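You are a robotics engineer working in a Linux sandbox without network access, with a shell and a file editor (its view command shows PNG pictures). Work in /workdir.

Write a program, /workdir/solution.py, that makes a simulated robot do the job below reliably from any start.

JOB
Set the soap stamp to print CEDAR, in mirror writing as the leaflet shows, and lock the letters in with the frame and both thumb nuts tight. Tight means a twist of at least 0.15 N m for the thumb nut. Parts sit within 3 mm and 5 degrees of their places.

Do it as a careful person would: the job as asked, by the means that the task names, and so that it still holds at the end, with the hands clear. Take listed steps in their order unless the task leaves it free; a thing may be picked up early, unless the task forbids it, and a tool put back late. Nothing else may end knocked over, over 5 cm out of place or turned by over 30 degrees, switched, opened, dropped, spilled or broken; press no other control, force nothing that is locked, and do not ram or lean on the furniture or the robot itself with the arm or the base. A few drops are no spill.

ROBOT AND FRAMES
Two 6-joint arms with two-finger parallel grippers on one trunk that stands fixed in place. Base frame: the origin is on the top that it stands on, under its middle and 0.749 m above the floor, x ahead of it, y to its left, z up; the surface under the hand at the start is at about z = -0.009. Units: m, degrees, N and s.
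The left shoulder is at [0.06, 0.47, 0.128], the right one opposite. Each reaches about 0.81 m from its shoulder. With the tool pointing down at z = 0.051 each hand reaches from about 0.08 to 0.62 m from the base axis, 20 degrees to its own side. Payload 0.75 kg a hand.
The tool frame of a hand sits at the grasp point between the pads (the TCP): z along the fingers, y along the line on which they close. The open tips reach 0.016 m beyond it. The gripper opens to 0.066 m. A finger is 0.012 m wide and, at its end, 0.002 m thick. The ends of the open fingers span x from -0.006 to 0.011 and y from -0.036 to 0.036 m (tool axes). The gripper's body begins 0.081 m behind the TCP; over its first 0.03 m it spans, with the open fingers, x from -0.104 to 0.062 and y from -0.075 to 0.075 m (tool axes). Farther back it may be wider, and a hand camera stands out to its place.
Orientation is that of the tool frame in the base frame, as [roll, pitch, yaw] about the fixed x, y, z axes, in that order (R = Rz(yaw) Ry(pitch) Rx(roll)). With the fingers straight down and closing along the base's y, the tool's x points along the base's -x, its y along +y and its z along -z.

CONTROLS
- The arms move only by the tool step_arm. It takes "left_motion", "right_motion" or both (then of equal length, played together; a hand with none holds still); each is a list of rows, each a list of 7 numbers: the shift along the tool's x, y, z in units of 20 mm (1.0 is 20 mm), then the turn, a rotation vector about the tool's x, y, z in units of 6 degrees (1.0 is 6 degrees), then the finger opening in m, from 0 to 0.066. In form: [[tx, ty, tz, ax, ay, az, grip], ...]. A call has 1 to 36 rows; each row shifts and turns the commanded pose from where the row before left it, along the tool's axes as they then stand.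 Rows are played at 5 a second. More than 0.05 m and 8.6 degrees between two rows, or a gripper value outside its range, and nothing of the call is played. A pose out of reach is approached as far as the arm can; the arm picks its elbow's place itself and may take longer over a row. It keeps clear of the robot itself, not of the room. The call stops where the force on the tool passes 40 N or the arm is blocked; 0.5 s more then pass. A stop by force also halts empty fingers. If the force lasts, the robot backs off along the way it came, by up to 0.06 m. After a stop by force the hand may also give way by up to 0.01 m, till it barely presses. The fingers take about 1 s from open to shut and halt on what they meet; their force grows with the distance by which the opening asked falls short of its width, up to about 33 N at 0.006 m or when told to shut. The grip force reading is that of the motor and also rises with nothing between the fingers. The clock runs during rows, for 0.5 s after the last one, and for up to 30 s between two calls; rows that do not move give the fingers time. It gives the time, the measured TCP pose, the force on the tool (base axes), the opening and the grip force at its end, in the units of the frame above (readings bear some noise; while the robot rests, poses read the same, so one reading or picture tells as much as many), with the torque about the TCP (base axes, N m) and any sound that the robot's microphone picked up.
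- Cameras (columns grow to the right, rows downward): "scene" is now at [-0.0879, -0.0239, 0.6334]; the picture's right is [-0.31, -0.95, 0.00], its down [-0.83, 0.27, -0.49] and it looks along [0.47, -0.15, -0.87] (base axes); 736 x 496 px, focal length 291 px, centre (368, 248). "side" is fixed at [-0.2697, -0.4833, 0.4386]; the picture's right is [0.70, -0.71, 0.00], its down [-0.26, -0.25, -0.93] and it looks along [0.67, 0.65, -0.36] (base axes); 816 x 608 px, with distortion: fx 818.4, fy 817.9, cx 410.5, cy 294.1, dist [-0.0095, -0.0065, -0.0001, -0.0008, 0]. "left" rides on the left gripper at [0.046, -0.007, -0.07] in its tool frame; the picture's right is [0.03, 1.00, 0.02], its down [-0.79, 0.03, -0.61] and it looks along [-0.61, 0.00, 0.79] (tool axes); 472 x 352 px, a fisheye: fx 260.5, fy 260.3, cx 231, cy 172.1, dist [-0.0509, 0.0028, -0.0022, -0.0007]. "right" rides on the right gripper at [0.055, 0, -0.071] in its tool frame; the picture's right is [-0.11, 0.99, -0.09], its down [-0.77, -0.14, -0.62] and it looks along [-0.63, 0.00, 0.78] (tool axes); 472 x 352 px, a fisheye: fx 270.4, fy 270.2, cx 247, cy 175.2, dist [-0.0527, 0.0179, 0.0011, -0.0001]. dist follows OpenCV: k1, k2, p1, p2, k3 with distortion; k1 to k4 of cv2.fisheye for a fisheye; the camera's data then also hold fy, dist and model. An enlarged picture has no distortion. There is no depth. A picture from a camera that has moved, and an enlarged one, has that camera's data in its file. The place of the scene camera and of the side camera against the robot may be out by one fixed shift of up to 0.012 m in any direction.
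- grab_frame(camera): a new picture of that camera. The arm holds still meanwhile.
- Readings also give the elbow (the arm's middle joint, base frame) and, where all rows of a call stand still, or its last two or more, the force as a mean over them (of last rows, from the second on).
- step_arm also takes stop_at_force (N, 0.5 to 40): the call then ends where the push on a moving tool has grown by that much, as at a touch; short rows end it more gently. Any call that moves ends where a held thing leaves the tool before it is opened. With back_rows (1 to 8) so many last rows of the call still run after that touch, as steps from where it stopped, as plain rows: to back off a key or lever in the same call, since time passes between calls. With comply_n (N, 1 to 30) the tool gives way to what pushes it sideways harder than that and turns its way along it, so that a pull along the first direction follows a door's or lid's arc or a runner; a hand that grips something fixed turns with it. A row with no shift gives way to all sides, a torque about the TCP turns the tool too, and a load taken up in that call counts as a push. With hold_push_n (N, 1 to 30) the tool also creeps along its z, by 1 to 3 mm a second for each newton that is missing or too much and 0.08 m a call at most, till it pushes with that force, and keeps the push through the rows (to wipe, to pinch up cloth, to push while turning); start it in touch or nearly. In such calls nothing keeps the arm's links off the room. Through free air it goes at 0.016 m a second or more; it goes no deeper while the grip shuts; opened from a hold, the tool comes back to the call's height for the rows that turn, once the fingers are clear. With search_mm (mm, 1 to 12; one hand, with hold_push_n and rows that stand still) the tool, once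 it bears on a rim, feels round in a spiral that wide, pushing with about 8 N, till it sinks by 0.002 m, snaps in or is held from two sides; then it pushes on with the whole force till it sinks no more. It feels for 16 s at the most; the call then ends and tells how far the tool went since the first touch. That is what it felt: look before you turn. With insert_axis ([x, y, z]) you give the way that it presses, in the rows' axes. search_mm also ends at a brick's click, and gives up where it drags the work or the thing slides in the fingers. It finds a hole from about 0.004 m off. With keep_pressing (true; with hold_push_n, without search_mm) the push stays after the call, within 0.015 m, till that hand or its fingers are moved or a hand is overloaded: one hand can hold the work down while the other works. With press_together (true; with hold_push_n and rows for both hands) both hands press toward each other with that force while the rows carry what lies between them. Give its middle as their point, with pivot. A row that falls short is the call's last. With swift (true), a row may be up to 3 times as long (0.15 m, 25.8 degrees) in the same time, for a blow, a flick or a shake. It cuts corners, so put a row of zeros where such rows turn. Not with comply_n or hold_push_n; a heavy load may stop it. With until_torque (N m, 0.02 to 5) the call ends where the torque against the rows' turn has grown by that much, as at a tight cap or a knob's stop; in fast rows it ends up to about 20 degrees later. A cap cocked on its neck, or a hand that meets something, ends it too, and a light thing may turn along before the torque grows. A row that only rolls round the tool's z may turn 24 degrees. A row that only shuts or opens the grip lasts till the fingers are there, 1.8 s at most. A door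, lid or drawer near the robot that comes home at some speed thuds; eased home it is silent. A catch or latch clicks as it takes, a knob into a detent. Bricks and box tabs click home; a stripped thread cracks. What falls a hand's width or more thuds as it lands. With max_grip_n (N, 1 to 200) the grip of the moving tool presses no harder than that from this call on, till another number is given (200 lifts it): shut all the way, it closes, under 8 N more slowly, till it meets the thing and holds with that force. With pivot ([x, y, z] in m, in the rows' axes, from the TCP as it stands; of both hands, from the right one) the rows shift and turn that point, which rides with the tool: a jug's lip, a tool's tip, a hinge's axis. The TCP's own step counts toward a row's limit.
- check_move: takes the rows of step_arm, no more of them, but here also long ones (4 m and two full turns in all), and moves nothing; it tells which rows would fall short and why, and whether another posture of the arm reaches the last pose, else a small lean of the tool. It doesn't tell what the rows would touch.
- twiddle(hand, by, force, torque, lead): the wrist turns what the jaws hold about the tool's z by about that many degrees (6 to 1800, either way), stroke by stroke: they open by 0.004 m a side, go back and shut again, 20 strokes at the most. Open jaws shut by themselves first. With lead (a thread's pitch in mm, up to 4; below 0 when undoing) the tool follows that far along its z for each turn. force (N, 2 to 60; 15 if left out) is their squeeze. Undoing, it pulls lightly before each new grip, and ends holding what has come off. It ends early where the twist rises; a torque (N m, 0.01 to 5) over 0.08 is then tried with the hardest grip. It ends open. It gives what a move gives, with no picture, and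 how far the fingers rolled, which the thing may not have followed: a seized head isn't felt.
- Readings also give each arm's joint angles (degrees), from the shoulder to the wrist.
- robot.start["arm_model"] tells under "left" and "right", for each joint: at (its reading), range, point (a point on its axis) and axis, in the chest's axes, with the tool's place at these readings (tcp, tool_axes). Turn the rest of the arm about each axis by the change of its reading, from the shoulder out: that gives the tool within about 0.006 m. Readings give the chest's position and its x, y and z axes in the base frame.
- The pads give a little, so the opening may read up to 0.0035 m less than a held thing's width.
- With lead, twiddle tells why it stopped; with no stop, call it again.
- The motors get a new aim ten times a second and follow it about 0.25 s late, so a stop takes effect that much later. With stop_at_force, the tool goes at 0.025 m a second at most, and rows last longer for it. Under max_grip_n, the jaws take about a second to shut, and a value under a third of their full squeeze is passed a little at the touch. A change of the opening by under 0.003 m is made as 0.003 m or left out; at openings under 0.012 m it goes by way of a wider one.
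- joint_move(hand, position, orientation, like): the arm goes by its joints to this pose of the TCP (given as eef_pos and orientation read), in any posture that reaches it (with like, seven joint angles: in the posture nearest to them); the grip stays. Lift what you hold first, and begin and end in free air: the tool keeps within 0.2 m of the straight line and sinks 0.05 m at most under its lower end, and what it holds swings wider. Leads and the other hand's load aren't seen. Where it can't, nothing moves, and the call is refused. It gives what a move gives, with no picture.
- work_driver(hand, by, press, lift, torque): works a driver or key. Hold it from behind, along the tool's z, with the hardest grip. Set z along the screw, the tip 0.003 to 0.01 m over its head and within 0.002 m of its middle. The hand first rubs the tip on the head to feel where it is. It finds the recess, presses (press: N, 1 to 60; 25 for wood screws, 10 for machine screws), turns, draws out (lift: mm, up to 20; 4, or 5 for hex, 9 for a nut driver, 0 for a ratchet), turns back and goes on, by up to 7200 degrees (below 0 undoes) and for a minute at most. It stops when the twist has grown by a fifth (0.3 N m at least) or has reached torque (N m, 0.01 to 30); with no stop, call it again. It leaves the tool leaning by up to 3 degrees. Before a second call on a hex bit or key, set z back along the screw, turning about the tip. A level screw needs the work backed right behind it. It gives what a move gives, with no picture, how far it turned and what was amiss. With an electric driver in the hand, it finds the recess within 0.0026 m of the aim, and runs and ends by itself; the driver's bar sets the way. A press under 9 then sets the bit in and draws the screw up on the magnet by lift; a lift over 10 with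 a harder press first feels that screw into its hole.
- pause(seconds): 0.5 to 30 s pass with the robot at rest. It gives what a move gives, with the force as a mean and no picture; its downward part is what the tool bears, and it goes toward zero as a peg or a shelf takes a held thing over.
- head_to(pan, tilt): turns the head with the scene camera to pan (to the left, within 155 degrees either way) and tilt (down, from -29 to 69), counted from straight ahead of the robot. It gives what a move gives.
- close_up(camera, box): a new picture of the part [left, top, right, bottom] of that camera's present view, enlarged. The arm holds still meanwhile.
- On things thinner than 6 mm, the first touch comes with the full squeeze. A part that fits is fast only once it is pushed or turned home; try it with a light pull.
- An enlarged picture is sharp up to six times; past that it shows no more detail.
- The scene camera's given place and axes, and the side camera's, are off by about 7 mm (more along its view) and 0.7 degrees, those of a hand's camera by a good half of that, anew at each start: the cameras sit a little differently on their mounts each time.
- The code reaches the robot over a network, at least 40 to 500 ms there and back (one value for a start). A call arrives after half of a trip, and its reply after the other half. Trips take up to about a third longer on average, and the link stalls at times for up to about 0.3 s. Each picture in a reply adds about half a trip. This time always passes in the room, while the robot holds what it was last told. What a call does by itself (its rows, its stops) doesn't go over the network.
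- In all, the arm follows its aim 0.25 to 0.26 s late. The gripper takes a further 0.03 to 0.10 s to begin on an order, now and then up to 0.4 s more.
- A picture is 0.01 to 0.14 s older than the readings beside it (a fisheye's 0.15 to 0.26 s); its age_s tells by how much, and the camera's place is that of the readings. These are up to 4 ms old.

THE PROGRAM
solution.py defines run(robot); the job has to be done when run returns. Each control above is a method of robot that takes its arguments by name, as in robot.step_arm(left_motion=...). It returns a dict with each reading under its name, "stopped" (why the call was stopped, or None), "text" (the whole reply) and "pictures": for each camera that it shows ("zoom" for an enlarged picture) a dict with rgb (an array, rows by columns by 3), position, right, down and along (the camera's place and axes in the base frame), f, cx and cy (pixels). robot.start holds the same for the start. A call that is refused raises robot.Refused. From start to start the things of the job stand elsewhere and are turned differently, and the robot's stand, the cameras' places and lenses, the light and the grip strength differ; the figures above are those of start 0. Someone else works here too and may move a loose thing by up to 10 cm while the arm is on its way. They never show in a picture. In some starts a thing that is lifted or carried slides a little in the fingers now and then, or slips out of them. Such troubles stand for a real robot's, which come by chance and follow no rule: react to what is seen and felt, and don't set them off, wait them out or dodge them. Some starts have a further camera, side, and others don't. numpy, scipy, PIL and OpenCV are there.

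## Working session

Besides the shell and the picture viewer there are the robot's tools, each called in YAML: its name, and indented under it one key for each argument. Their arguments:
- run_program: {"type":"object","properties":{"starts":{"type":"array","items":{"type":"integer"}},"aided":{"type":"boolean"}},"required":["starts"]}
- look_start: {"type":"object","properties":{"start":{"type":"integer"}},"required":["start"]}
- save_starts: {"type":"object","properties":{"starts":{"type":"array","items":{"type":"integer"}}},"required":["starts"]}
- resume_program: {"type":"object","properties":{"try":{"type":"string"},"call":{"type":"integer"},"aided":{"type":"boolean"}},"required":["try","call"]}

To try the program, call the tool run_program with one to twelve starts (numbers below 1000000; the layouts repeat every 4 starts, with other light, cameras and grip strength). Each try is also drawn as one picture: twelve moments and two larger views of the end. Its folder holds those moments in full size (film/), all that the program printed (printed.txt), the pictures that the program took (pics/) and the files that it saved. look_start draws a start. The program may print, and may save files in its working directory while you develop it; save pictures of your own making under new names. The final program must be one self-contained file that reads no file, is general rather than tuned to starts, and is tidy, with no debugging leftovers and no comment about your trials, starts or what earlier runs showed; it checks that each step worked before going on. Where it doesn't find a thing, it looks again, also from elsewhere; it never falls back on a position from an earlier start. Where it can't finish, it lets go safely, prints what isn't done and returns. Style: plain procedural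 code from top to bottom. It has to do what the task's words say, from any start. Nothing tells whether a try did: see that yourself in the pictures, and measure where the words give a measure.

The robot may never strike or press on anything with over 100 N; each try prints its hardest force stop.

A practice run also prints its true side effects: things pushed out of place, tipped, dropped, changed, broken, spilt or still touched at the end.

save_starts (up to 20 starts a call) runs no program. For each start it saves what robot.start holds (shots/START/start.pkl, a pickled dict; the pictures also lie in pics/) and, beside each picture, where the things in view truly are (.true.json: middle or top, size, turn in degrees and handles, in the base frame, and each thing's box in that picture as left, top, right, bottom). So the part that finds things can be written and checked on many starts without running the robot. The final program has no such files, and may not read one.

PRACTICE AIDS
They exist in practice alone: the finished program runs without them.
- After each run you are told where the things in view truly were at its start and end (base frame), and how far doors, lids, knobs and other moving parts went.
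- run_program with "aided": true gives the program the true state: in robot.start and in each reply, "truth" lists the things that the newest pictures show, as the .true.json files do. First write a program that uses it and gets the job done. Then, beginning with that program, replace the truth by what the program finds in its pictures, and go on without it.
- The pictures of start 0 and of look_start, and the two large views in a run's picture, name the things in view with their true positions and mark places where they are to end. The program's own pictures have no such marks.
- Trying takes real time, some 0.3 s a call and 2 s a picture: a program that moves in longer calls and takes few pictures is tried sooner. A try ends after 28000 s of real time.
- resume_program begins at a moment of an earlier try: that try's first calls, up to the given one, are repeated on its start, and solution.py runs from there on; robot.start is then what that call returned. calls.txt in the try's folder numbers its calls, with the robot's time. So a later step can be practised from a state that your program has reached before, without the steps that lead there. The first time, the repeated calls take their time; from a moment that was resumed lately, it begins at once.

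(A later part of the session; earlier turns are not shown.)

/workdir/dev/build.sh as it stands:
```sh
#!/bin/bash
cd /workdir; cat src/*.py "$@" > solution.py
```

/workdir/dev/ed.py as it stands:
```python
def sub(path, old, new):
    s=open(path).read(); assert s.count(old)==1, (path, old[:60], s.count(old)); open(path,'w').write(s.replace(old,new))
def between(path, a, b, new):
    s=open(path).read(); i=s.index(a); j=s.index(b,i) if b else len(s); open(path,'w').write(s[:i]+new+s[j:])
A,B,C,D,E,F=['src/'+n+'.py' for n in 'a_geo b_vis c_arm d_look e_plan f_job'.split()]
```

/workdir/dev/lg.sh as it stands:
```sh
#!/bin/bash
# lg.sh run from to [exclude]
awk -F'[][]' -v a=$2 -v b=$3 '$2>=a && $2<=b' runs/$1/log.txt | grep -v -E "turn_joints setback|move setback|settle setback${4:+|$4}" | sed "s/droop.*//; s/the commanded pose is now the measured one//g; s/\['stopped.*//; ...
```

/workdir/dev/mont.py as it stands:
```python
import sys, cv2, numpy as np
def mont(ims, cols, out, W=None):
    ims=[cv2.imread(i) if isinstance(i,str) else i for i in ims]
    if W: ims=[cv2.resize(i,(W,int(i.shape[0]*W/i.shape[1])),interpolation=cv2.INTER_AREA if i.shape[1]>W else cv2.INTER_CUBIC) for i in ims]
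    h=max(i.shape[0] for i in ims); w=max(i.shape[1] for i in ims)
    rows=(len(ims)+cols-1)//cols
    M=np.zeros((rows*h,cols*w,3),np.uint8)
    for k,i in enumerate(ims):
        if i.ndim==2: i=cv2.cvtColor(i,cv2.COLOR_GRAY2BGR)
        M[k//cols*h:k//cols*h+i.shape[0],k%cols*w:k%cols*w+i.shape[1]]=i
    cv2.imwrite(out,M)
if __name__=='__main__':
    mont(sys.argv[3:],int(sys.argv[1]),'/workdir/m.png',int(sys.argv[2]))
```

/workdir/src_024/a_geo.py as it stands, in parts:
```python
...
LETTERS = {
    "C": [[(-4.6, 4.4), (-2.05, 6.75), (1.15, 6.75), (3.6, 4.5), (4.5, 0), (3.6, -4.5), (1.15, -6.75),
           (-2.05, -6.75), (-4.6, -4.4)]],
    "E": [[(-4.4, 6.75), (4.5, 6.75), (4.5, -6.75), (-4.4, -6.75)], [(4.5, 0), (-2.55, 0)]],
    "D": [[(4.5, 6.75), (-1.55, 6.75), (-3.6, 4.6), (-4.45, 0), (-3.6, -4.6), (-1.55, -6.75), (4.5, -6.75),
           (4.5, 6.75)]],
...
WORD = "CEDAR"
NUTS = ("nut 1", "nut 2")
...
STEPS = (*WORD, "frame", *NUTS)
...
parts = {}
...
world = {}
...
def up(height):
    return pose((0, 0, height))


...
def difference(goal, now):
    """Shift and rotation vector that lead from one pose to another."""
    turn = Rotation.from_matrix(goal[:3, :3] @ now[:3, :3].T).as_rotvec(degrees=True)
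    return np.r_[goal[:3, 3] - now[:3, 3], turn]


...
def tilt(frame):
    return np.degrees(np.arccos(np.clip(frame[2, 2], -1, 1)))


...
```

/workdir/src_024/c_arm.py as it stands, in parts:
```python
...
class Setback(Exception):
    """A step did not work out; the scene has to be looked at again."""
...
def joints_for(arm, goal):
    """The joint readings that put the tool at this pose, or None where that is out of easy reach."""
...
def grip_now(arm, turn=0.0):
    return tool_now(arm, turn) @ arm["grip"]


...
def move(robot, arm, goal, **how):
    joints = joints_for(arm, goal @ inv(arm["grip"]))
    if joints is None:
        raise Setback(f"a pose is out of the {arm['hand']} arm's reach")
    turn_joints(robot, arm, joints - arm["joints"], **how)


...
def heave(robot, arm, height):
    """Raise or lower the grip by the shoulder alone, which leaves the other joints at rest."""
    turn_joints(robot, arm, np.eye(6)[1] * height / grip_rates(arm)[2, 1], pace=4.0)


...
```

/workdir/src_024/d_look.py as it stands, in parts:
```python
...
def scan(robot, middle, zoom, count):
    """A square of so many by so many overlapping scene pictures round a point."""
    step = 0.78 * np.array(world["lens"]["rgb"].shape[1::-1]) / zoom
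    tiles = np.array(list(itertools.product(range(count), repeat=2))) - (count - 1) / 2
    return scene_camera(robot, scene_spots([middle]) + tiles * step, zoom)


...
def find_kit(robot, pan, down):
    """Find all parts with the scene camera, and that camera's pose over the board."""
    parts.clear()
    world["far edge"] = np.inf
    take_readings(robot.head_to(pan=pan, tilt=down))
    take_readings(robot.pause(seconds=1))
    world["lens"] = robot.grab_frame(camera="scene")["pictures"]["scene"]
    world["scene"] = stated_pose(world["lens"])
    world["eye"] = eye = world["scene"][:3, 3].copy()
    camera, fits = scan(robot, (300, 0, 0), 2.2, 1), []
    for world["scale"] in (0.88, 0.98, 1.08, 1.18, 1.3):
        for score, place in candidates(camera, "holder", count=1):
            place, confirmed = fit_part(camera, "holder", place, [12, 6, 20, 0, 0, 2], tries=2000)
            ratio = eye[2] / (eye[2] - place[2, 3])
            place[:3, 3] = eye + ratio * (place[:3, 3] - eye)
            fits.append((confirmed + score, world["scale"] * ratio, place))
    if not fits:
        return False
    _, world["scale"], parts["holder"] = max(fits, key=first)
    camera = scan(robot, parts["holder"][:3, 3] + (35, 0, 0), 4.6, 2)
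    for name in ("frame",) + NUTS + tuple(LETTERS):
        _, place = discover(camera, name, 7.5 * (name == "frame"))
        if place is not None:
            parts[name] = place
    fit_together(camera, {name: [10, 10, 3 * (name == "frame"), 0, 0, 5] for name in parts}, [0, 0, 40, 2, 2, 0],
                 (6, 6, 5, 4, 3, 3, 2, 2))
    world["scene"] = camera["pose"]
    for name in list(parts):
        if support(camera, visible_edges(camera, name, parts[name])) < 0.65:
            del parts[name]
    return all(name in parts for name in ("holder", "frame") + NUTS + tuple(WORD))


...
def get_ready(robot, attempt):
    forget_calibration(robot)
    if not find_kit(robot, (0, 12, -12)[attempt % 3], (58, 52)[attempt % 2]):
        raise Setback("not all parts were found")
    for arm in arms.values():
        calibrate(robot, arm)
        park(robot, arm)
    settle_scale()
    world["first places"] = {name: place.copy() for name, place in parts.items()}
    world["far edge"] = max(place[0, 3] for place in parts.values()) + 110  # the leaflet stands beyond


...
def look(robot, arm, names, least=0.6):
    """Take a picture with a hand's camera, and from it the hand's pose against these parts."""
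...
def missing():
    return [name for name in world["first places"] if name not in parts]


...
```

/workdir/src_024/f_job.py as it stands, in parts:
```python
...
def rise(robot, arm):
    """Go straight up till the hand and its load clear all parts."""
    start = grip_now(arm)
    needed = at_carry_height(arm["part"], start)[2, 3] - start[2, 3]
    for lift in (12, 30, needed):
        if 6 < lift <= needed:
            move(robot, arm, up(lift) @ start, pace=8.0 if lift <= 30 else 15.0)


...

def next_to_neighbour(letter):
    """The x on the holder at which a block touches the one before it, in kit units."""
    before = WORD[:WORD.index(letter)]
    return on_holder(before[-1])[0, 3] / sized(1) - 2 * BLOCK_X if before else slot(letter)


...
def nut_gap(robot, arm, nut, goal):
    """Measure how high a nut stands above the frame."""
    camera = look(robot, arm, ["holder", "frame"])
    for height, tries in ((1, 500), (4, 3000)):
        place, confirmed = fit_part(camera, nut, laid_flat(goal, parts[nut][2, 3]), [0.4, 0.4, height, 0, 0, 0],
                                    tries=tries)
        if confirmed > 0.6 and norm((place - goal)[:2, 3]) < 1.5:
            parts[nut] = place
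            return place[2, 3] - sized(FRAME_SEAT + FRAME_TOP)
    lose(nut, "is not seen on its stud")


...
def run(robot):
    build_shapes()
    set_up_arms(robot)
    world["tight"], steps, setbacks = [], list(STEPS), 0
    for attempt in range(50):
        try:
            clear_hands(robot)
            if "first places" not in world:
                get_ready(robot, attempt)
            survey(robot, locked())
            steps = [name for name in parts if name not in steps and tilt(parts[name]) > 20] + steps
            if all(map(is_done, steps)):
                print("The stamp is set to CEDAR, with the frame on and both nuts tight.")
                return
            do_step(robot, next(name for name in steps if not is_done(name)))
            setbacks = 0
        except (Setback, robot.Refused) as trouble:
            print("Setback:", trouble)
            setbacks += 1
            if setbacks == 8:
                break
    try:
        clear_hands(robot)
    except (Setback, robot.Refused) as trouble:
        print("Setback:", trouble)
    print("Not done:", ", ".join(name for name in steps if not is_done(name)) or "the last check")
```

```bash
cd /workdir && dev/lg.sh 024_start31 432 482 "move" | cut -c1-150; echo; dev/lg.sh 024_start33 278 312 "move" | cut -c1-150; python3 dev/mont.py 3 520 runs/024_start31/v0454.jpg runs/024_start33/v0296.jpg $(ls runs/024_start33/v029[0-5].jpg | tail -1)
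```

```text
[432] settle 0 calls 0.34 [ 0.61 0.73 2.02 0.14 -0.11 0.02]
[433] sight nut 2 0.93 [ 415.82 -153.05 0.21 -0.06 -0.18 -40. ]
[434] settle 0 calls 0.21 [0.65 0.19 0.39 0.2 0.04 0.02]
[436] settle 2 calls 0.54 [ 0.29 0.14 -0.66 0.04 0.15 -0.03]
[437] fingers 0 gap 26.3 15.4
[442] grip True [-0.27 -0.08 0.08 -0.64 0.38 -0.16]
[442] look holder 0.85 trim [-0.41 -1.11 0.37 0.1 -0.13 -0.13] held 0.83 [64.43 -1.98 56.66 -0.79 0.23 26.85]
[442] refit nut 1 0.0 [-64.66 0.08 29.92 27. ]
[442] refit C 0.0 [38.48 0.34 13.18 1.19]
[442] refit A 0.0 [-17.87 0.2 13.18 -0.23]
[442] refit R 0.0 [-37.72 -0.04 13.18 -1.96]
[442] inspect {'nut 1': [-64.7, 0.1, 27.0], 'C': [38.5, 0.3, 1.2], 'E': [19.9, 0.2, -0.1], 'D': [1.1, 0.1, -0.4], 'A': [-17.9, 0.2, -0.2], 'R': [-37.7
[444] grip True [ 0.02 0.04 0.2 -0.08 -0.4 0.75]
[444] look holder 0.91 trim [-0.31 -0.84 -0.16 0.03 -0.23 0.06] held 0.86 [62.43 0.67 47.53 0.77 -0.24 27.95]
[449] settle 5 calls 0.94 [-1.13 0.89 5.48 0.27 0.35 0.25]
[452] sink 3 2.55 [63.84 1.43 40.11 0.27 0.03 27.44] [-0.2, -1.0, 11.1]
[453] roll 53.99999999999998 0.0 -0.22 26.1
[454] grip False [-1.89 0.09 1.54 0.18 14.52 0.02]
[454] look setback nut 2 does not sit right in the fingers
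[454] holds_fast setback nut 2 does not sit right in the fingers
[454] do_step setback nut 2 does not sit right in the fingers
[455] fingers 36.1 gap 36.1 0.1
[461] stamp 0.92 [-0.17 0.07 -0.05]
[461] stamp 0.92 [-0.17 0.07 -0.05]
[465] discover nut 2 0.0
[465] UPRIGHT nut 2 None
[465] PATCHES nut 2 [(0.54, array([331., -65., 15.])), (0.45, array([618., -17., 15.])), (0.44, array([651., 93., 15.])), (0.4, array([ 596., -180., 1
[473] STRAY nut 2 True ['nut 2'] [(array([311.05, -62.82, 36.5 ]), array([-0.47, 0.02, 0.88]), np.float64(30.5))] supports [0.9, 0.9, 0.91, 0.9] 4
[473] SEEK 12 missing []
[473] CHECKPOINT 473 933
[473] PLAN nut 2 right goals 2 w 28.2 from [311.05 -62.82 36.5 ] tilt 28 head -121 lean 28 to [307.04 -62.78 38.06] tilt 0 head -72 lean 0
[475] sight nut 2 0.91 [ 311.7 -61.63 35.84 -31.88 9.28 -120.62]
[476] settle 0 calls 0.53 [-1.06 1.79 -0.33 0.37 0. -0.22]
[477] sight nut 2 0.91 [ 311.36 -62.11 35.71 -32.83 9.35 -121.44]
[478] settle 0 calls 0.31 [-0.93 0.24 0.03 -0.13 0.15 0.06]
[482] settle 4 calls 0.89 [-0.16 0.7 -1.09 -0.16 -0.18 0.19]

[278] grip True [-0.64 0.05 -1.61 0.31 1.14 -1.52]
[278] look holder 0.98 trim [ 0.47 0.48 -1.63 -0.14 0.08 -0.04] held 0.89 [56.34 0.37 41.1 0.13 -0.93 17.21]
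[279] settle 1 calls 0.26 [-0.77 -0.2 4.85 0.1 0.65 -0.79]
[281] sink 2 -0.46 [55.53 -0.32 31.94 -0.28 -0. 17.18] [-0.8, 3.1, 3.7]
[282] roll 35.99999999999994 0.09 0.23 23.2
[283] grip True [-0.61 -0.03 -2.06 0.05 1.18 -2.13]
[283] look holder 0.96 trim [ 0.12 0.51 -1.07 -0.1 -0.02 0.35] held 0.94 [ 55.39 -0.19 32.05 -0.7 -0.04 -18.79]
[287] grip True [-0.83 -0.07 -2.22 -0.19 2.21 -1.95]
[287] look holder 0.94 trim [ 1.47 -0.35 -3.19 -0.05 -0.19 0.79] held 0.91 [ 55.49 -0.26 32.36 -0.36 -0.96 -18.37]
[289] fingers 34.4 gap 34.0 0.1
[289] HOLDS True [0.0, 1.2, -3.4]
[290] look holder 0.95 trim [ 0.97 0.26 -1.08 -0.13 -0.38 0.87]
[290] NUT gap 6.41 0.89 [55.67 -0.27 32.29] hand [ 1.7 -1.23 5.51 -0.38 -1.12 -34.3 ]
[292] settle 2 calls 0.77 [ 0.84 -0.32 -1.15 0.21 -0.43 -0.37]
[294] look holder 0.96 trim [ 1.6 -0.31 -1.38 -0.22 -0.41 0.59]
[294] NUT gap 5.62 0.89 [55.84 -0.16 31.5 ] hand [ 0.93 -0.15 -1.36 0.06 -0.51 -0.86]
[294] settle 0 calls 0.91 [ 0.93 -0.08 -1.36 0.06 -0.51 -0.86]
[296] look setback holder is not where it was
[296] nut_gap setback holder is not where it was
[296] do_step setback holder is not where it was
[302] stamp 0.88 [-0.62 -0.88 -0.66]
[302] stamp 0.88 [-0.62 -0.88 -0.66]
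[302] CHECKPOINT 302 519
[302] INPLACE nut 1 left head 99
[304] look holder 0.74 trim [ 0.76 -0.03 -2.35 0.07 -0.16 0.18]
[304] refit R 0.0 [-32.06 0.32 11.39 -0.39]
[304] inspect {'frame': [0.0, 0.1, -0.3], 'nut 1': [55.9, 0.0, 18.0], 'C': [33.0, -0.4, 1.1], 'E': [16.8, 0.3, 0.7], 'D': [0.6, 0.3, 0.2], 'R': [-32.1
[305] settle 0 calls 0.17 [-0.13 -0.32 1.02 -0.02 -0.12 -0.1 ]
[306] look holder 0.93 trim [ 0.28 0.24 -1.85 0.18 -0.02 0.15]
[306] refit R 0.0 [-32.06 0.32 11.39 -0.39]
[306] inspect {'frame': [0.0, 0.1, -0.3], 'nut 1': [55.9, 0.1, 18.0], 'C': [32.9, -0.4, -0.2], 'E': [16.8, 0.3, -0.4], 'D': [0.6, 0.3, -0.0], 'R': [-3
[307] settle 0 calls 0.27 [-0.37 -0.81 -0.22 -0.13 -0.1 -0.01]
[308] look holder 0.98 trim [ 0.32 0.07 -1.29 0.11 0.11 0.2 ]
[308] NUT gap 5.58 0.91 [56.05 0.11 31.46] hand [-0.5 -0.76 3.3 -0.04 -0.03 0.01]
[309] settle 1 calls 0.86 [-0.72 -0.4 1.29 -0.01 -0.03 -0.01]
[311] look holder 0.98 trim [ 0.48 0.26 -1.04 0.09 0.15 0.31]
[311] NUT gap 5.17 0.92 [55.94 0.13 31.06] hand [ 1.39 0.1 -0.79 0.5 -0.69 0.04]
```

View /workdir/m.png

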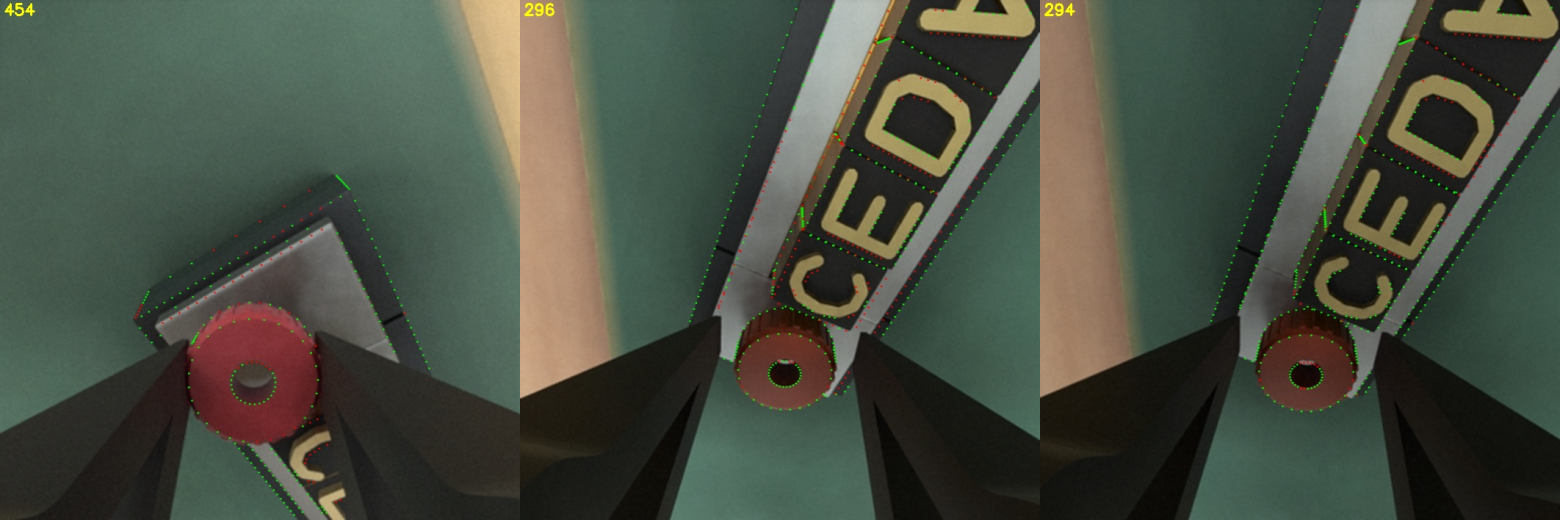

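```bash
cd /workdir && for s in 024_start28 024_start34 024_start35; do grep -E "PLAN (C|E)|UPRIGHT" runs/$s/log.txt | cut -c1-120; done; python3 - <<'EOF'
exec(open('dev/ed.py').read())
sub(F, '''    camera = look(robot, arm, ["holder", "frame"])
''', '''    camera = look(robot, arm, ["holder", "frame"], 0.45)
''')
sub(F, '''        if 6 < lift <= needed:
            move(robot, arm, up(lift) @ start, pace=8.0 if lift <= 30 else 15.0)
''', '''        if not 6 < lift <= needed:
            continue
        if joints_for(arm, up(lift) @ start @ inv(arm["grip"])) is None:
            heave(robot, arm, start[2, 3] + lift - grip_now(arm)[2, 3])
        else:
            move(robot, arm, up(lift) @ start, pace=8.0 if lift <= 30 else 15.0)
''')
sub(D, '''    """Find all parts with the scene camera, and that camera's pose over the board."""''', '''    """Find the upright parts with the scene camera, and that camera's pose over the board."""''')
sub(D, '''    if not fits:
        return False
''', '''    if not fits:
        return
''')
sub(D, '''    return all(name in parts for name in ("holder", "frame") + NUTS + tuple(WORD))
''', '')
sub(D, '''    if not find_kit(robot, (0, 12, -12)[attempt % 3], (58, 52)[attempt % 2]):
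        raise Setback("not all parts were found")
''', '''    find_kit(robot, (0, 12, -12)[attempt % 3], (58, 52)[attempt % 2])
    if "holder" not in parts or "frame" not in parts or len({*LETTERS, *NUTS} - {*parts}) > min(attempt, 5):
        parts.clear()
        raise Setback("too little of the kit is found")
''')
sub(D, '''    return [name for name in world["first places"] if name not in parts]''', '''    return sorted({*STEPS, *world["first places"]} - {*parts})''')
sub(F, '''def next_to_neighbour(''', '''def is_knocked(name):
    """Whether a spare block has been tipped over or spun round."""
    miss = difference(parts[name], world["first places"][name])
    return tilt(parts[name]) > 20 or norm(miss[:3]) < 30 and norm(miss[3:]) > 25


def next_to_neighbour(''')
sub(F, 'if name not in steps and tilt(parts[name]) > 20]', 'if name not in steps and is_knocked(name)]')
sub(D, '''scan(robot, (300, 0, 0), 2.2, 1), []''', '''scan(robot, (300, 15 * pan, 0), 2.2, 1), []''')
EOF
python3 dev/lint.py | grep -v "unused local"; rm -rf src_025; cp -r src src_025; dev/build.sh dev/dbg.py
```

```text
[31] PLAN C right goals 1 w 22.5 from [ 304.57 -145.61    0.  ] tilt 0 head 162 lean 0 to [250.27 -19.09  12.92] tilt 0 
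[42] UPRIGHT C [285.05 -85.23   0.     0.     0.   163.3 ]
[42] PLAN C right goals 1 w 22.5 from [285.05 -85.23   0.  ] tilt 0 head 163 lean 0 to [250.28 -19.09  12.92] tilt 0 hea
[82] PLAN E left goals 1 w 22.5 from [349.8  198.44   0.  ] tilt 0 head -97 lean 0 to [255.84  -1.35  12.92] tilt 0 head
[31] PLAN C right goals 1 w 23.0 from [317.99 -36.45   0.  ] tilt 0 head -33 lean 0 to [237.78  45.69  13.21] tilt 0 hea
[78] PLAN E left goals 1 w 23.0 from [289.6 282.6   0. ] tilt 0 head 135 lean 0 to [234.03  64.23  13.21] tilt 0 head 10
[94] UPRIGHT E [248.55 333.     0.     0.     0.   -34.53]
[94] PLAN E left goals 1 w 23.0 from [248.55 333.     0.  ] tilt 0 head 145 lean 0 to [234.03  64.21  13.21] tilt 0 head
[31] PLAN C left goals 1 w 22.9 from [381.08 180.8    0.  ] tilt 0 head 13 lean 0 to [286.47 -34.27  13.16] tilt 0 head 
[42] UPRIGHT C [ 434.81  194.05    0.     -0.     -0.   -167.6 ]
[42] PLAN C left goals 1 w 22.9 from [434.81 194.05   0.  ] tilt 0 head 12 lean 0 to [286.47 -34.27  13.16] tilt 0 head 
[83] PLAN E right goals 1 w 22.9 from [ 278.62 -109.31    0.  ] tilt 0 head 3 lean 0 to [289.44 -15.61  13.16] tilt 0 he
unused globals set()
1879 lines
```

run_program:
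  starts: [42,43,44,45,46,47,48,49,50,51,52,53]

```text
start 42: the program ran to its end; ended at 1086 s after 545 calls; force stops 0; side effects: none; picture: runs/025_start42/film.png
truly, at the start (base frame, m): stamp type holder middle [0.228, 0.082, 0.021], turned -78.0 degrees; letter r block middle [0.25, -0.029, 0.02], turned -24.0 degrees; letter a block middle [0.213, 0.232, 0.02], turned -156.0 degrees; letter d block middle [0.24, -0.075, 0.02], turned 151.0 degrees; letter e block middle [0.287, 0.282, 0.02], turned -45.0 degrees; letter c block middle [0.316, -0.037, 0.02], turned -34.0 degrees; keeper frame middle [0.335, 0.1, 0.013], turned -92.0 degrees; thumb nut middle [0.347, 0.241, 0.009], turned 154.0 degrees; thumb nut middle [0.385, -0.041, 0.009], turned -154.0 degrees; letter m block middle [0.311, -0.095, 0.02], turned -84.0 degrees; soap stamp kit board middle [0.283, 0.093, 0.002], turned -84.0 degrees; letter t block middle [0.277, 0.228, 0.02], turned -84.0 degrees; leaflet middle [0.541, 0.176, 0.127], turned -85.0 degrees; letter l block middle [0.201, 0.276, 0.02], turned -84.0 degrees
truly, at the end (base frame, m): stamp type holder middle [0.228, 0.082, 0.021], turned -79.0 degrees; letter r block middle [0.221, 0.118, 0.033], turned -79.0 degrees; letter a block middle [0.224, 0.1, 0.033], turned -79.0 degrees; letter d block middle [0.228, 0.081, 0.033], turned -79.0 degrees; letter e block middle [0.232, 0.063, 0.033], turned -79.0 degrees; letter c block middle [0.236, 0.044, 0.033], turned -79.0 degrees; keeper frame middle [0.228, 0.083, 0.029], turned -79.0 degrees; thumb nut middle [0.215, 0.146, 0.038], turned 53.0 degrees; thumb nut middle [0.241, 0.019, 0.038], turned 9.0 degrees; letter l block middle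 [0.201, 0.276, 0.02], turned -84.0 degrees; letter t block middle [0.277, 0.228, 0.02], turned -84.0 degrees; letter m block middle [0.311, -0.095, 0.02], turned -84.0 degrees; leaflet middle [0.541, 0.176, 0.127], turned -85.0 degrees; soap stamp kit board middle [0.283, 0.093, 0.002], turned -84.0 degrees
Setback: C slipped out of the fingers
Setback: A slipped out of the fingers
The stamp is set to CEDAR, with the frame on and both nuts tight.
calls 545 real 1145 cpu 81

start 43: the program ran to its end; ended at 1208 s after 601 calls; force stops 0; side effects: none; picture: runs/025_start43/film.png
truly, at the start (base frame, m): stamp type holder middle [0.302, -0.005, 0.018], turned -99.0 degrees; letter r block middle [0.324, 0.126, 0.017], turned -129.0 degrees; letter a block middle [0.277, -0.18, 0.017], turned -142.0 degrees; letter d block middle [0.36, -0.132, 0.017], turned -109.0 degrees; letter e block middle [0.287, -0.117, 0.017], turned 3.0 degrees; letter c block middle [0.392, 0.173, 0.017], turned -168.0 degrees; keeper frame middle [0.4, -0.003, 0.01], turned 80.0 degrees; thumb nut middle [0.432, 0.14, 0.005], turned 129.0 degrees; thumb nut middle [0.4, -0.16, 0.005], turned 11.0 degrees; letter t block middle [0.375, 0.132, 0.017], turned -96.0 degrees; letter l block middle [0.315, 0.193, 0.017], turned -96.0 degrees; soap stamp kit board middle [0.354, 0.001, -0.002], turned -96.0 degrees; letter m block middle [0.342, -0.186, 0.017], turned -96.0 degrees; leaflet middle [0.614, -0.002, 0.123], turned -93.0 degrees
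truly, at the end (base frame, m): stamp type holder middle [0.302, -0.005, 0.018], turned -100.0 degrees; letter r block middle [0.308, 0.032, 0.029], turned -100.0 degrees; letter a block middle [0.305, 0.013, 0.029], turned -100.0 degrees; letter d block middle [0.301, -0.005, 0.029], turned -100.0 degrees; letter e block middle [0.298, -0.024, 0.029], turned -100.0 degrees; letter c block middle [0.295, -0.043, 0.029], turned -100.0 degrees; keeper frame middle [0.302, -0.005, 0.025], turned -100.0 degrees; thumb nut middle [0.312, 0.059, 0.035], turned -156.0 degrees; thumb nut middle [0.291, -0.069, 0.035], turned -21.0 degrees; letter l block middle [0.316, 0.193, 0.017], turned -96.0 degrees; letter m block middle [0.342, -0.186, 0.017], turned -96.0 degrees; letter t block middle [0.376, 0.132, 0.017], turned -97.0 degrees
Setback: C does not sit right in the fingers
Setback: R slipped out of the fingers
The stamp is set to CEDAR, with the frame on and both nuts tight.
calls 601 real 1242 cpu 87

start 44: the program ran to its end; ended at 1042 s after 465 calls; force stops 0; side effects: none; picture: runs/025_start44/film.png
truly, at the start (base frame, m): stamp type holder middle [0.281, 0.026, 0.019], turned -107.0 degrees; letter r block middle [0.31, 0.158, 0.017], turned -57.0 degrees; letter a block middle [0.265, -0.122, 0.017], turned 119.0 degrees; letter d block middle [0.256, -0.176, 0.017], turned 78.0 degrees; letter e block middle [0.37, 0.213, 0.017], turned 83.0 degrees; letter c block middle [0.327, -0.139, 0.017], turned 162.0 degrees; keeper frame middle [0.377, 0.002, 0.01], turned 91.0 degrees; thumb nut middle [0.417, 0.154, 0.006], turned 110.0 degrees; thumb nut middle [0.359, -0.161, 0.006], turned -36.0 degrees; letter m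 block middle [0.31, -0.188, 0.017], turned -99.0 degrees; letter t block middle [0.361, 0.155, 0.017], turned -99.0 degrees; letter l block middle [0.304, 0.223, 0.017], turned -98.0 degrees; soap stamp kit board middle [0.332, 0.015, -0.001], turned -99.0 degrees; leaflet middle [0.606, 0.051, 0.124], turned -98.0 degrees
truly, at the end (base frame, m): stamp type holder middle [0.282, 0.026, 0.019], turned -107.0 degrees; letter r block middle [0.292, 0.062, 0.03], turned -107.0 degrees; letter a block middle [0.287, 0.043, 0.03], turned -107.0 degrees; letter d block middle [0.281, 0.025, 0.03], turned -107.0 degrees; letter e block middle [0.275, 0.007, 0.03], turned -107.0 degrees; letter c block middle [0.27, -0.011, 0.03], turned -107.0 degrees; keeper frame middle [0.281, 0.026, 0.026], turned 73.0 degrees; thumb nut middle [0.3, 0.088, 0.035], turned 111.0 degrees; thumb nut middle [0.263, -0.036, 0.035], turned -131.0 degrees; letter l block middle [0.304, 0.223, 0.017], turned -98.0 degrees; letter m block middle [0.31, -0.188, 0.017], turned -99.0 degrees; letter t block middle [0.361, 0.155, 0.017], turned -99.0 degrees
The stamp is set to CEDAR, with the frame on and both nuts tight.
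calls 465 real 1065 cpu 59

start 45: the program ran to its end; ended at 1096 s after 520 calls; force stops 0; side effects: none; picture: runs/025_start45/film.png
truly, at the start (base frame, m): stamp type holder middle [0.253, 0.128, 0.021], turned -98.0 degrees; letter r block middle [0.272, -0.016, 0.019], turned 74.0 degrees; letter a block middle [0.244, 0.229, 0.019], turned 59.0 degrees; letter d block middle [0.306, 0.287, 0.019], turned 2.0 degrees; letter e block middle [0.267, -0.052, 0.019], turned -21.0 degrees; letter c block middle [0.348, 0.012, 0.019], turned -168.0 degrees; keeper frame middle [0.357, 0.129, 0.014], turned 89.0 degrees; thumb nut middle [0.353, 0.283, 0.009], turned -70.0 degrees; thumb nut middle [0.408, 0.011, 0.009], turned -127.0 degrees; letter m block middle [0.344, -0.05, 0.019], turned -83.0 degrees; letter t block middle [0.308, 0.249, 0.019], turned -83.0 degrees; letter l block middle [0.23, 0.292, 0.019], turned -83.0 degrees; soap stamp kit board middle [0.314, 0.124, 0.003], turned -83.0 degrees; leaflet middle [0.597, 0.15, 0.128], turned -89.0 degrees
truly, at the end (base frame, m): stamp type holder middle [0.255, 0.127, 0.021], turned -99.0 degrees; letter r block middle [0.26, 0.159, 0.031], turned -99.0 degrees; letter a block middle [0.257, 0.142, 0.031], turned -99.0 degrees; letter d block middle [0.255, 0.126, 0.031], turned -99.0 degrees; letter e block middle [0.252, 0.11, 0.031], turned -99.0 degrees; letter c block middle [0.25, 0.094, 0.031], turned -99.0 degrees; keeper frame middle [0.255, 0.126, 0.027], turned 81.0 degrees; thumb nut middle [0.264, 0.183, 0.035], turned 57.0 degrees; thumb nut middle [0.246, 0.071, 0.035], turned 10.0 degrees; letter l block middle [0.23, 0.292, 0.019], turned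 -83.0 degrees; letter t block middle [0.308, 0.249, 0.019], turned -83.0 degrees; soap stamp kit board middle [0.314, 0.123, 0.003], turned -83.0 degrees; letter m block middle [0.344, -0.051, 0.019], turned -83.0 degrees; leaflet middle [0.597, 0.15, 0.128], turned -89.0 degrees
The stamp is set to CEDAR, with the frame on and both nuts tight.
calls 520 real 1182 cpu 58

start 46: the program ran to its end; ended at 1304 s after 726 calls; force stops 0; side effects: none; picture: runs/025_start46/film.png
truly, at the start (base frame, m): stamp type holder middle [0.228, 0.082, 0.021], turned -78.0 degrees; letter r block middle [0.25, -0.029, 0.02], turned -24.0 degrees; letter a block middle [0.213, 0.232, 0.02], turned -156.0 degrees; letter d block middle [0.24, -0.075, 0.02], turned 151.0 degrees; letter e block middle [0.287, 0.282, 0.02], turned -45.0 degrees; letter c block middle [0.316, -0.037, 0.02], turned -34.0 degrees; keeper frame middle [0.335, 0.1, 0.013], turned -92.0 degrees; thumb nut middle [0.347, 0.241, 0.009], turned 154.0 degrees; thumb nut middle [0.385, -0.041, 0.009], turned -154.0 degrees; letter l block middle [0.201, 0.276, 0.02], turned -84.0 degrees; letter t block middle [0.277, 0.228, 0.02], turned -84.0 degrees; leaflet middle [0.541, 0.176, 0.127], turned -85.0 degrees; soap stamp kit board middle [0.283, 0.093, 0.002], turned -84.0 degrees; letter m block middle [0.311, -0.095, 0.02], turned -84.0 degrees
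truly, at the end (base frame, m): stamp type holder middle [0.229, 0.082, 0.021], turned -78.0 degrees; letter r block middle [0.221, 0.119, 0.033], turned -80.0 degrees; letter a block middle [0.225, 0.1, 0.033], turned -78.0 degrees; letter d block middle [0.229, 0.082, 0.033], turned -78.0 degrees; letter e block middle [0.233, 0.063, 0.033], turned -78.0 degrees; letter c block middle [0.236, 0.045, 0.033], turned -78.0 degrees; keeper frame middle [0.229, 0.081, 0.029], turned -78.0 degrees; thumb nut middle [0.216, 0.146, 0.038], turned 37.0 degrees; thumb nut middle [0.242, 0.019, 0.038], turned 3.0 degrees; letter l block middle [0.201, 0.276, 0.02], turned -84.0 degrees; letter t block middle [0.277, 0.228, 0.02], turned -84.0 degrees; letter m block middle [0.311, -0.095, 0.02], turned -84.0 degrees; leaflet middle [0.541, 0.176, 0.127], turned -85.0 degrees; soap stamp kit board middle [0.283, 0.093, 0.002], turned -84.0 degrees
Setback: C slipped out of the fingers
Setback: D slipped out of the fingers
Setback: holder is not where it was
Setback: frame slipped out of the fingers
The stamp is set to CEDAR, with the frame on and both nuts tight.
calls 726 real 1350 cpu 108

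start 47: the program ran to its end; ended at 1193 s after 527 calls; force stops 0; side effects: none; picture: runs/025_start47/film.png
truly, at the start (base frame, m): stamp type holder middle [0.302, -0.005, 0.018], turned -99.0 degrees; letter r block middle [0.324, 0.126, 0.017], turned -129.0 degrees; letter a block middle [0.277, -0.18, 0.017], turned -142.0 degrees; letter d block middle [0.36, -0.132, 0.017], turned -109.0 degrees; letter e block middle [0.287, -0.117, 0.017], turned 3.0 degrees; letter c block middle [0.392, 0.173, 0.017], turned -168.0 degrees; keeper frame middle [0.4, -0.003, 0.01], turned 80.0 degrees; thumb nut middle [0.432, 0.14, 0.005], turned 129.0 degrees; thumb nut middle [0.4, -0.16, 0.005], turned 11.0 degrees; letter t block middle [0.375, 0.132, 0.017], turned -96.0 degrees; soap stamp kit board middle [0.354, 0.001, -0.002], turned -96.0 degrees; letter l block middle [0.316, 0.193, 0.017], turned -96.0 degrees; letter m block middle [0.342, -0.186, 0.017], turned -96.0 degrees; leaflet middle [0.614, -0.002, 0.123], turned -93.0 degrees
truly, at the end (base frame, m): stamp type holder middle [0.302, -0.005, 0.018], turned -100.0 degrees; letter r block middle [0.308, 0.033, 0.029], turned -100.0 degrees; letter a block middle [0.305, 0.014, 0.029], turned -100.0 degrees; letter d block middle [0.302, -0.005, 0.029], turned -100.0 degrees; letter e block middle [0.299, -0.024, 0.029], turned -100.0 degrees; letter c block middle [0.296, -0.042, 0.029], turned -100.0 degrees; keeper frame middle [0.302, -0.005, 0.025], turned -100.0 degrees; thumb nut middle [0.313, 0.059, 0.035], turned -149.0 degrees; thumb nut middle [0.291, -0.068, 0.035], turned -10.0 degrees; letter l block middle [0.316, 0.193, 0.017], turned -96.0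 degrees; letter m block middle [0.342, -0.186, 0.017], turned -96.0 degrees; letter t block middle [0.375, 0.132, 0.017], turned -96.0 degrees
Setback: A is not where it was
Setback: R slipped out of the fingers
The stamp is set to CEDAR, with the frame on and both nuts tight.
calls 527 real 1207 cpu 70

start 48: the program ran to its end; ended at 1102 s after 501 calls; force stops 0; side effects: none; picture: runs/025_start48/film.png
truly, at the start (base frame, m): stamp type holder middle [0.281, 0.026, 0.019], turned -107.0 degrees; letter r block middle [0.31, 0.158, 0.017], turned -57.0 degrees; letter a block middle [0.265, -0.122, 0.017], turned 119.0 degrees; letter d block middle [0.256, -0.176, 0.017], turned 78.0 degrees; letter e block middle [0.37, 0.213, 0.017], turned 83.0 degrees; letter c block middle [0.327, -0.139, 0.017], turned 162.0 degrees; keeper frame middle [0.377, 0.002, 0.01], turned 91.0 degrees; thumb nut middle [0.417, 0.154, 0.006], turned 110.0 degrees; thumb nut middle [0.359, -0.161, 0.006], turned -36.0 degrees; letter t block middle [0.361, 0.155, 0.017], turned -99.0 degrees; letter l block middle [0.304, 0.223, 0.017], turned -98.0 degrees; soap stamp kit board middle [0.332, 0.015, -0.001], turned -99.0 degrees; letter m block middle [0.31, -0.188, 0.017], turned -99.0 degrees; leaflet middle [0.606, 0.051, 0.124], turned -98.0 degrees
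truly, at the end (base frame, m): stamp type holder middle [0.281, 0.026, 0.019], turned -107.0 degrees; letter r block middle [0.293, 0.061, 0.03], turned -107.0 degrees; letter a block middle [0.287, 0.043, 0.03], turned -107.0 degrees; letter d block middle [0.281, 0.025, 0.03], turned -107.0 degrees; letter e block middle [0.276, 0.007, 0.03], turned -107.0 degrees; letter c block middle [0.27, -0.011, 0.03], turned -107.0 degrees; keeper frame middle [0.282, 0.025, 0.026], turned 73.0 degrees; thumb nut middle [0.3, 0.087, 0.035], turned 123.0 degrees; thumb nut middle [0.262, -0.036, 0.035], turned -121.0 degrees; letter l block middle [0.304, 0.223, 0.017], turned -98.0 degrees; letter m block middle [0.31, -0.188, 0.017], turned -99.0 degrees; letter t block middle [0.361, 0.155, 0.017], turned -99.0 degrees
The stamp is set to CEDAR, with the frame on and both nuts tight.
calls 501 real 1129 cpu 57

start 49: the program ran to its end; ended at 1175 s after 518 calls; force stops 0; side effects: none; picture: runs/025_start49/film.png
truly, at the start (base frame, m): stamp type holder middle [0.253, 0.128, 0.021], turned -98.0 degrees; letter r block middle [0.272, -0.016, 0.019], turned 74.0 degrees; letter a block middle [0.244, 0.229, 0.019], turned 59.0 degrees; letter d block middle [0.306, 0.287, 0.019], turned 2.0 degrees; letter e block middle [0.267, -0.052, 0.019], turned -21.0 degrees; letter c block middle [0.348, 0.012, 0.019], turned -168.0 degrees; keeper frame middle [0.357, 0.129, 0.014], turned 89.0 degrees; thumb nut middle [0.353, 0.283, 0.009], turned -70.0 degrees; thumb nut middle [0.408, 0.011, 0.009], turned -127.0 degrees; letter m block middle [0.344, -0.05, 0.019], turned -83.0 degrees; soap stamp kit board middle [0.314, 0.124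, 0.003], turned -83.0 degrees; letter t block middle [0.308, 0.249, 0.019], turned -83.0 degrees; letter l block middle [0.23, 0.292, 0.019], turned -83.0 degrees; leaflet middle [0.597, 0.15, 0.128], turned -89.0 degrees
truly, at the end (base frame, m): stamp type holder middle [0.254, 0.127, 0.021], turned -99.0 degrees; letter r block middle [0.259, 0.159, 0.031], turned -99.0 degrees; letter a block middle [0.256, 0.143, 0.031], turned -99.0 degrees; letter d block middle [0.254, 0.127, 0.031], turned -99.0 degrees; letter e block middle [0.251, 0.111, 0.031], turned -99.0 degrees; letter c block middle [0.249, 0.094, 0.031], turned -99.0 degrees; keeper frame middle [0.253, 0.127, 0.027], turned 81.0 degrees; thumb nut middle [0.262, 0.183, 0.035], turned 57.0 degrees; thumb nut middle [0.245, 0.071, 0.035], turned 19.0 degrees; letter l block middle [0.23, 0.291, 0.019], turned -83.0 degrees; letter t block middle [0.308, 0.249, 0.019], turned -83.0 degrees; soap stamp kit board middle [0.314, 0.123, 0.003], turned -83.0 degrees; letter m block middle [0.344, -0.051, 0.019], turned -83.0 degrees; leaflet middle [0.597, 0.15, 0.128], turned -89.0 degrees
Setback: C is not where it was
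Setback: C slipped out of the fingers
The stamp is set to CEDAR, with the frame on and both nuts tight.
calls 518 real 1267 cpu 94

start 50: the program ran to its end; ended at 1040 s after 479 calls; force stops 0; side effects: none; picture: runs/025_start50/film.png
truly, at the start (base frame, m): stamp type holder middle [0.228, 0.082, 0.021], turned -78.0 degrees; letter r block middle [0.25, -0.029, 0.02], turned -24.0 degrees; letter a block middle [0.213, 0.232, 0.02], turned -156.0 degrees; letter d block middle [0.24, -0.075, 0.02], turned 151.0 degrees; letter e block middle [0.287, 0.282, 0.02], turned -45.0 degrees; letter c block middle [0.316, -0.037, 0.02], turned -34.0 degrees; keeper frame middle [0.335, 0.1, 0.013], turned -92.0 degrees; thumb nut middle [0.347, 0.241, 0.009], turned 154.0 degrees; thumb nut middle [0.385, -0.041, 0.009], turned -154.0 degrees; letter t block middle [0.277, 0.228, 0.02], turned -84.0 degrees; leaflet middle [0.541, 0.176, 0.127], turned -85.0 degrees; letter l block middle [0.201, 0.276, 0.02], turned -84.0 degrees; soap stamp kit board middle [0.283, 0.093, 0.002], turned -84.0 degrees; letter m block middle [0.311, -0.095, 0.02], turned -84.0 degrees
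truly, at the end (base frame, m): stamp type holder middle [0.229, 0.082, 0.021], turned -79.0 degrees; letter r block middle [0.222, 0.119, 0.033], turned -79.0 degrees; letter a block middle [0.225, 0.1, 0.033], turned -79.0 degrees; letter d block middle [0.229, 0.082, 0.033], turned -79.0 degrees; letter e block middle [0.233, 0.063, 0.033], turned -79.0 degrees; letter c block middle [0.237, 0.045, 0.033], turned -79.0 degrees; keeper frame middle [0.229, 0.082, 0.029], turned -79.0 degrees; thumb nut middle [0.216, 0.146, 0.038], turned 42.0 degrees; thumb nut middle [0.241, 0.019, 0.038], turned 17.0 degrees; letter l block middle [0.201, 0.276, 0.02], turned -84.0 degrees; letter t block middle [0.277, 0.228, 0.02], turned -84.0 degrees; letter m block middle [0.311, -0.095, 0.02], turned -84.0 degrees; soap stamp kit board middle [0.283, 0.093, 0.002], turned -84.0 degrees; leaflet middle [0.541, 0.176, 0.127], turned -85.0 degrees
The stamp is set to CEDAR, with the frame on and both nuts tight.
calls 479 real 1113 cpu 56

start 51: the program ran to its end; ended at 1174 s after 525 calls; force stops 0; side effects: none; picture: runs/025_start51/film.png
truly, at the start (base frame, m): stamp type holder middle [0.302, -0.005, 0.018], turned -99.0 degrees; letter r block middle [0.324, 0.126, 0.017], turned -129.0 degrees; letter a block middle [0.277, -0.18, 0.017], turned -142.0 degrees; letter d block middle [0.36, -0.132, 0.017], turned -109.0 degrees; letter e block middle [0.287, -0.117, 0.017], turned 3.0 degrees; letter c block middle [0.392, 0.173, 0.017], turned -168.0 degrees; keeper frame middle [0.4, -0.003, 0.01], turned 80.0 degrees; thumb nut middle [0.432, 0.14, 0.005], turned 129.0 degrees; thumb nut middle [0.4, -0.16, 0.005], turned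 11.0 degrees; letter t block middle [0.375, 0.132, 0.017], turned -96.0 degrees; soap stamp kit board middle [0.354, 0.001, -0.002], turned -96.0 degrees; letter m block middle [0.342, -0.186, 0.017], turned -96.0 degrees; letter l block middle [0.315, 0.193, 0.017], turned -96.0 degrees; leaflet middle [0.614, -0.002, 0.123], turned -93.0 degrees
truly, at the end (base frame, m): stamp type holder middle [0.302, -0.005, 0.018], turned -100.0 degrees; letter r block middle [0.309, 0.031, 0.029], turned -100.0 degrees; letter a block middle [0.306, 0.013, 0.029], turned -100.0 degrees; letter d block middle [0.302, -0.006, 0.029], turned -100.0 degrees; letter e block middle [0.299, -0.024, 0.029], turned -100.0 degrees; letter c block middle [0.296, -0.043, 0.029], turned -100.0 degrees; keeper frame middle [0.302, -0.005, 0.025], turned -100.0 degrees; thumb nut middle [0.313, 0.058, 0.035], turned -172.0 degrees; thumb nut middle [0.291, -0.069, 0.035], turned -24.0 degrees; letter l block middle [0.316, 0.193, 0.017], turned -96.0 degrees; letter m block middle [0.342, -0.186, 0.017], turned -96.0 degrees; letter t block middle [0.375, 0.132, 0.017], turned -96.0 degrees
Setback: E is not where it was
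The stamp is set to CEDAR, with the frame on and both nuts tight.
calls 525 real 1200 cpu 65

start 52: the program ran to its end; ended at 951 s after 464 calls; force stops 0; side effects: none; picture: runs/025_start52/film.png
truly, at the start (base frame, m): stamp type holder middle [0.281, 0.026, 0.019], turned -107.0 degrees; letter r block middle [0.31, 0.158, 0.017], turned -57.0 degrees; letter a block middle [0.265, -0.122, 0.017], turned 119.0 degrees; letter d block middle [0.256, -0.176, 0.017], turned 78.0 degrees; letter e block middle [0.37, 0.213, 0.017], turned 83.0 degrees; letter c block middle [0.327, -0.139, 0.017], turned 162.0 degrees; keeper frame middle [0.377, 0.002, 0.01], turned 91.0 degrees; thumb nut middle [0.417, 0.154, 0.006], turned 110.0 degrees; thumb nut middle [0.359, -0.161, 0.006], turned -36.0 degrees; letter t block middle [0.361, 0.155, 0.017], turned -99.0 degrees; letter l block middle [0.304, 0.223, 0.017], turned -98.0 degrees; letter m block middle [0.31, -0.188, 0.017], turned -99.0 degrees; soap stamp kit board middle [0.332, 0.015, -0.001], turned -99.0 degrees; leaflet middle [0.606, 0.051, 0.124], turned -98.0 degrees
truly, at the end (base frame, m): stamp type holder middle [0.281, 0.026, 0.019], turned -107.0 degrees; letter r block middle [0.292, 0.061, 0.03], turned -107.0 degrees; letter a block middle [0.287, 0.043, 0.03], turned -107.0 degrees; letter d block middle [0.281, 0.025, 0.03], turned -107.0 degrees; letter e block middle [0.276, 0.007, 0.03], turned -107.0 degrees; letter c block middle [0.271, -0.011, 0.03], turned -107.0 degrees; keeper frame middle [0.281, 0.027, 0.026], turned 73.0 degrees; thumb nut middle [0.3, 0.087, 0.035], turned 121.0 degrees; thumb nut middle [0.263, -0.036, 0.035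], turned -127.0 degrees; letter l block middle [0.304, 0.223, 0.017], turned -98.0 degrees; letter m block middle [0.31, -0.188, 0.017], turned -99.0 degrees; letter t block middle [0.361, 0.155, 0.017], turned -99.0 degrees
The stamp is set to CEDAR, with the frame on and both nuts tight.
calls 464 real 1044 cpu 58

start 53: the program ran to its end; ended at 1079 s after 448 calls; force stops 0; side effects: none; picture: runs/025_start53/film.png
truly, at the start (base frame, m): stamp type holder middle [0.253, 0.128, 0.021], turned -98.0 degrees; letter r block middle [0.272, -0.016, 0.019], turned 74.0 degrees; letter a block middle [0.244, 0.229, 0.019], turned 59.0 degrees; letter d block middle [0.306, 0.287, 0.019], turned 2.0 degrees; letter e block middle [0.267, -0.052, 0.019], turned -21.0 degrees; letter c block middle [0.348, 0.012, 0.019], turned -168.0 degrees; keeper frame middle [0.357, 0.129, 0.014], turned 89.0 degrees; thumb nut middle [0.353, 0.283, 0.009], turned -70.0 degrees; thumb nut middle [0.408, 0.012, 0.009], turned -127.0 degrees; letter m block middle [0.344, -0.05, 0.019], turned -83.0 degrees; soap stamp kit board middle [0.314, 0.124, 0.003], turned -83.0 degrees; letter t block middle [0.307, 0.25, 0.019], turned -83.0 degrees; letter l block middle [0.23, 0.292, 0.019], turned -83.0 degrees; leaflet middle [0.597, 0.15, 0.128], turned -89.0 degrees
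truly, at the end (base frame, m): stamp type holder middle [0.252, 0.128, 0.021], turned -99.0 degrees; letter r block middle [0.257, 0.16, 0.031], turned -99.0 degrees; letter a block middle [0.255, 0.144, 0.031], turned -99.0 degrees; letter d block middle [0.252, 0.128, 0.031], turned -99.0 degrees; letter e block middle [0.249, 0.111, 0.031], turned -99.0 degrees; letter c block middle [0.247, 0.095, 0.031], turned -99.0 degrees; keeper frame middle [0.251, 0.128, 0.027], turned 81.0 degrees; thumb nut middle [0.26, 0.184, 0.035], turned 63.0 degrees; thumb nut middle [0.243, 0.072, 0.035], turned 19.0 degrees; letter l block middle [0.23, 0.291, 0.019], turned -83.0 degrees; letter t block middle [0.308, 0.249, 0.019], turned -83.0 degrees; soap stamp kit board middle [0.315, 0.124, 0.003], turned -83.0 degrees; letter m block middle [0.344, -0.051, 0.019], turned -83.0 degrees; leaflet middle [0.597, 0.15, 0.128], turned -89.0 degrees
The stamp is set to CEDAR, with the frame on and both nuts tight.
calls 448 real 1117 cpu 58
```

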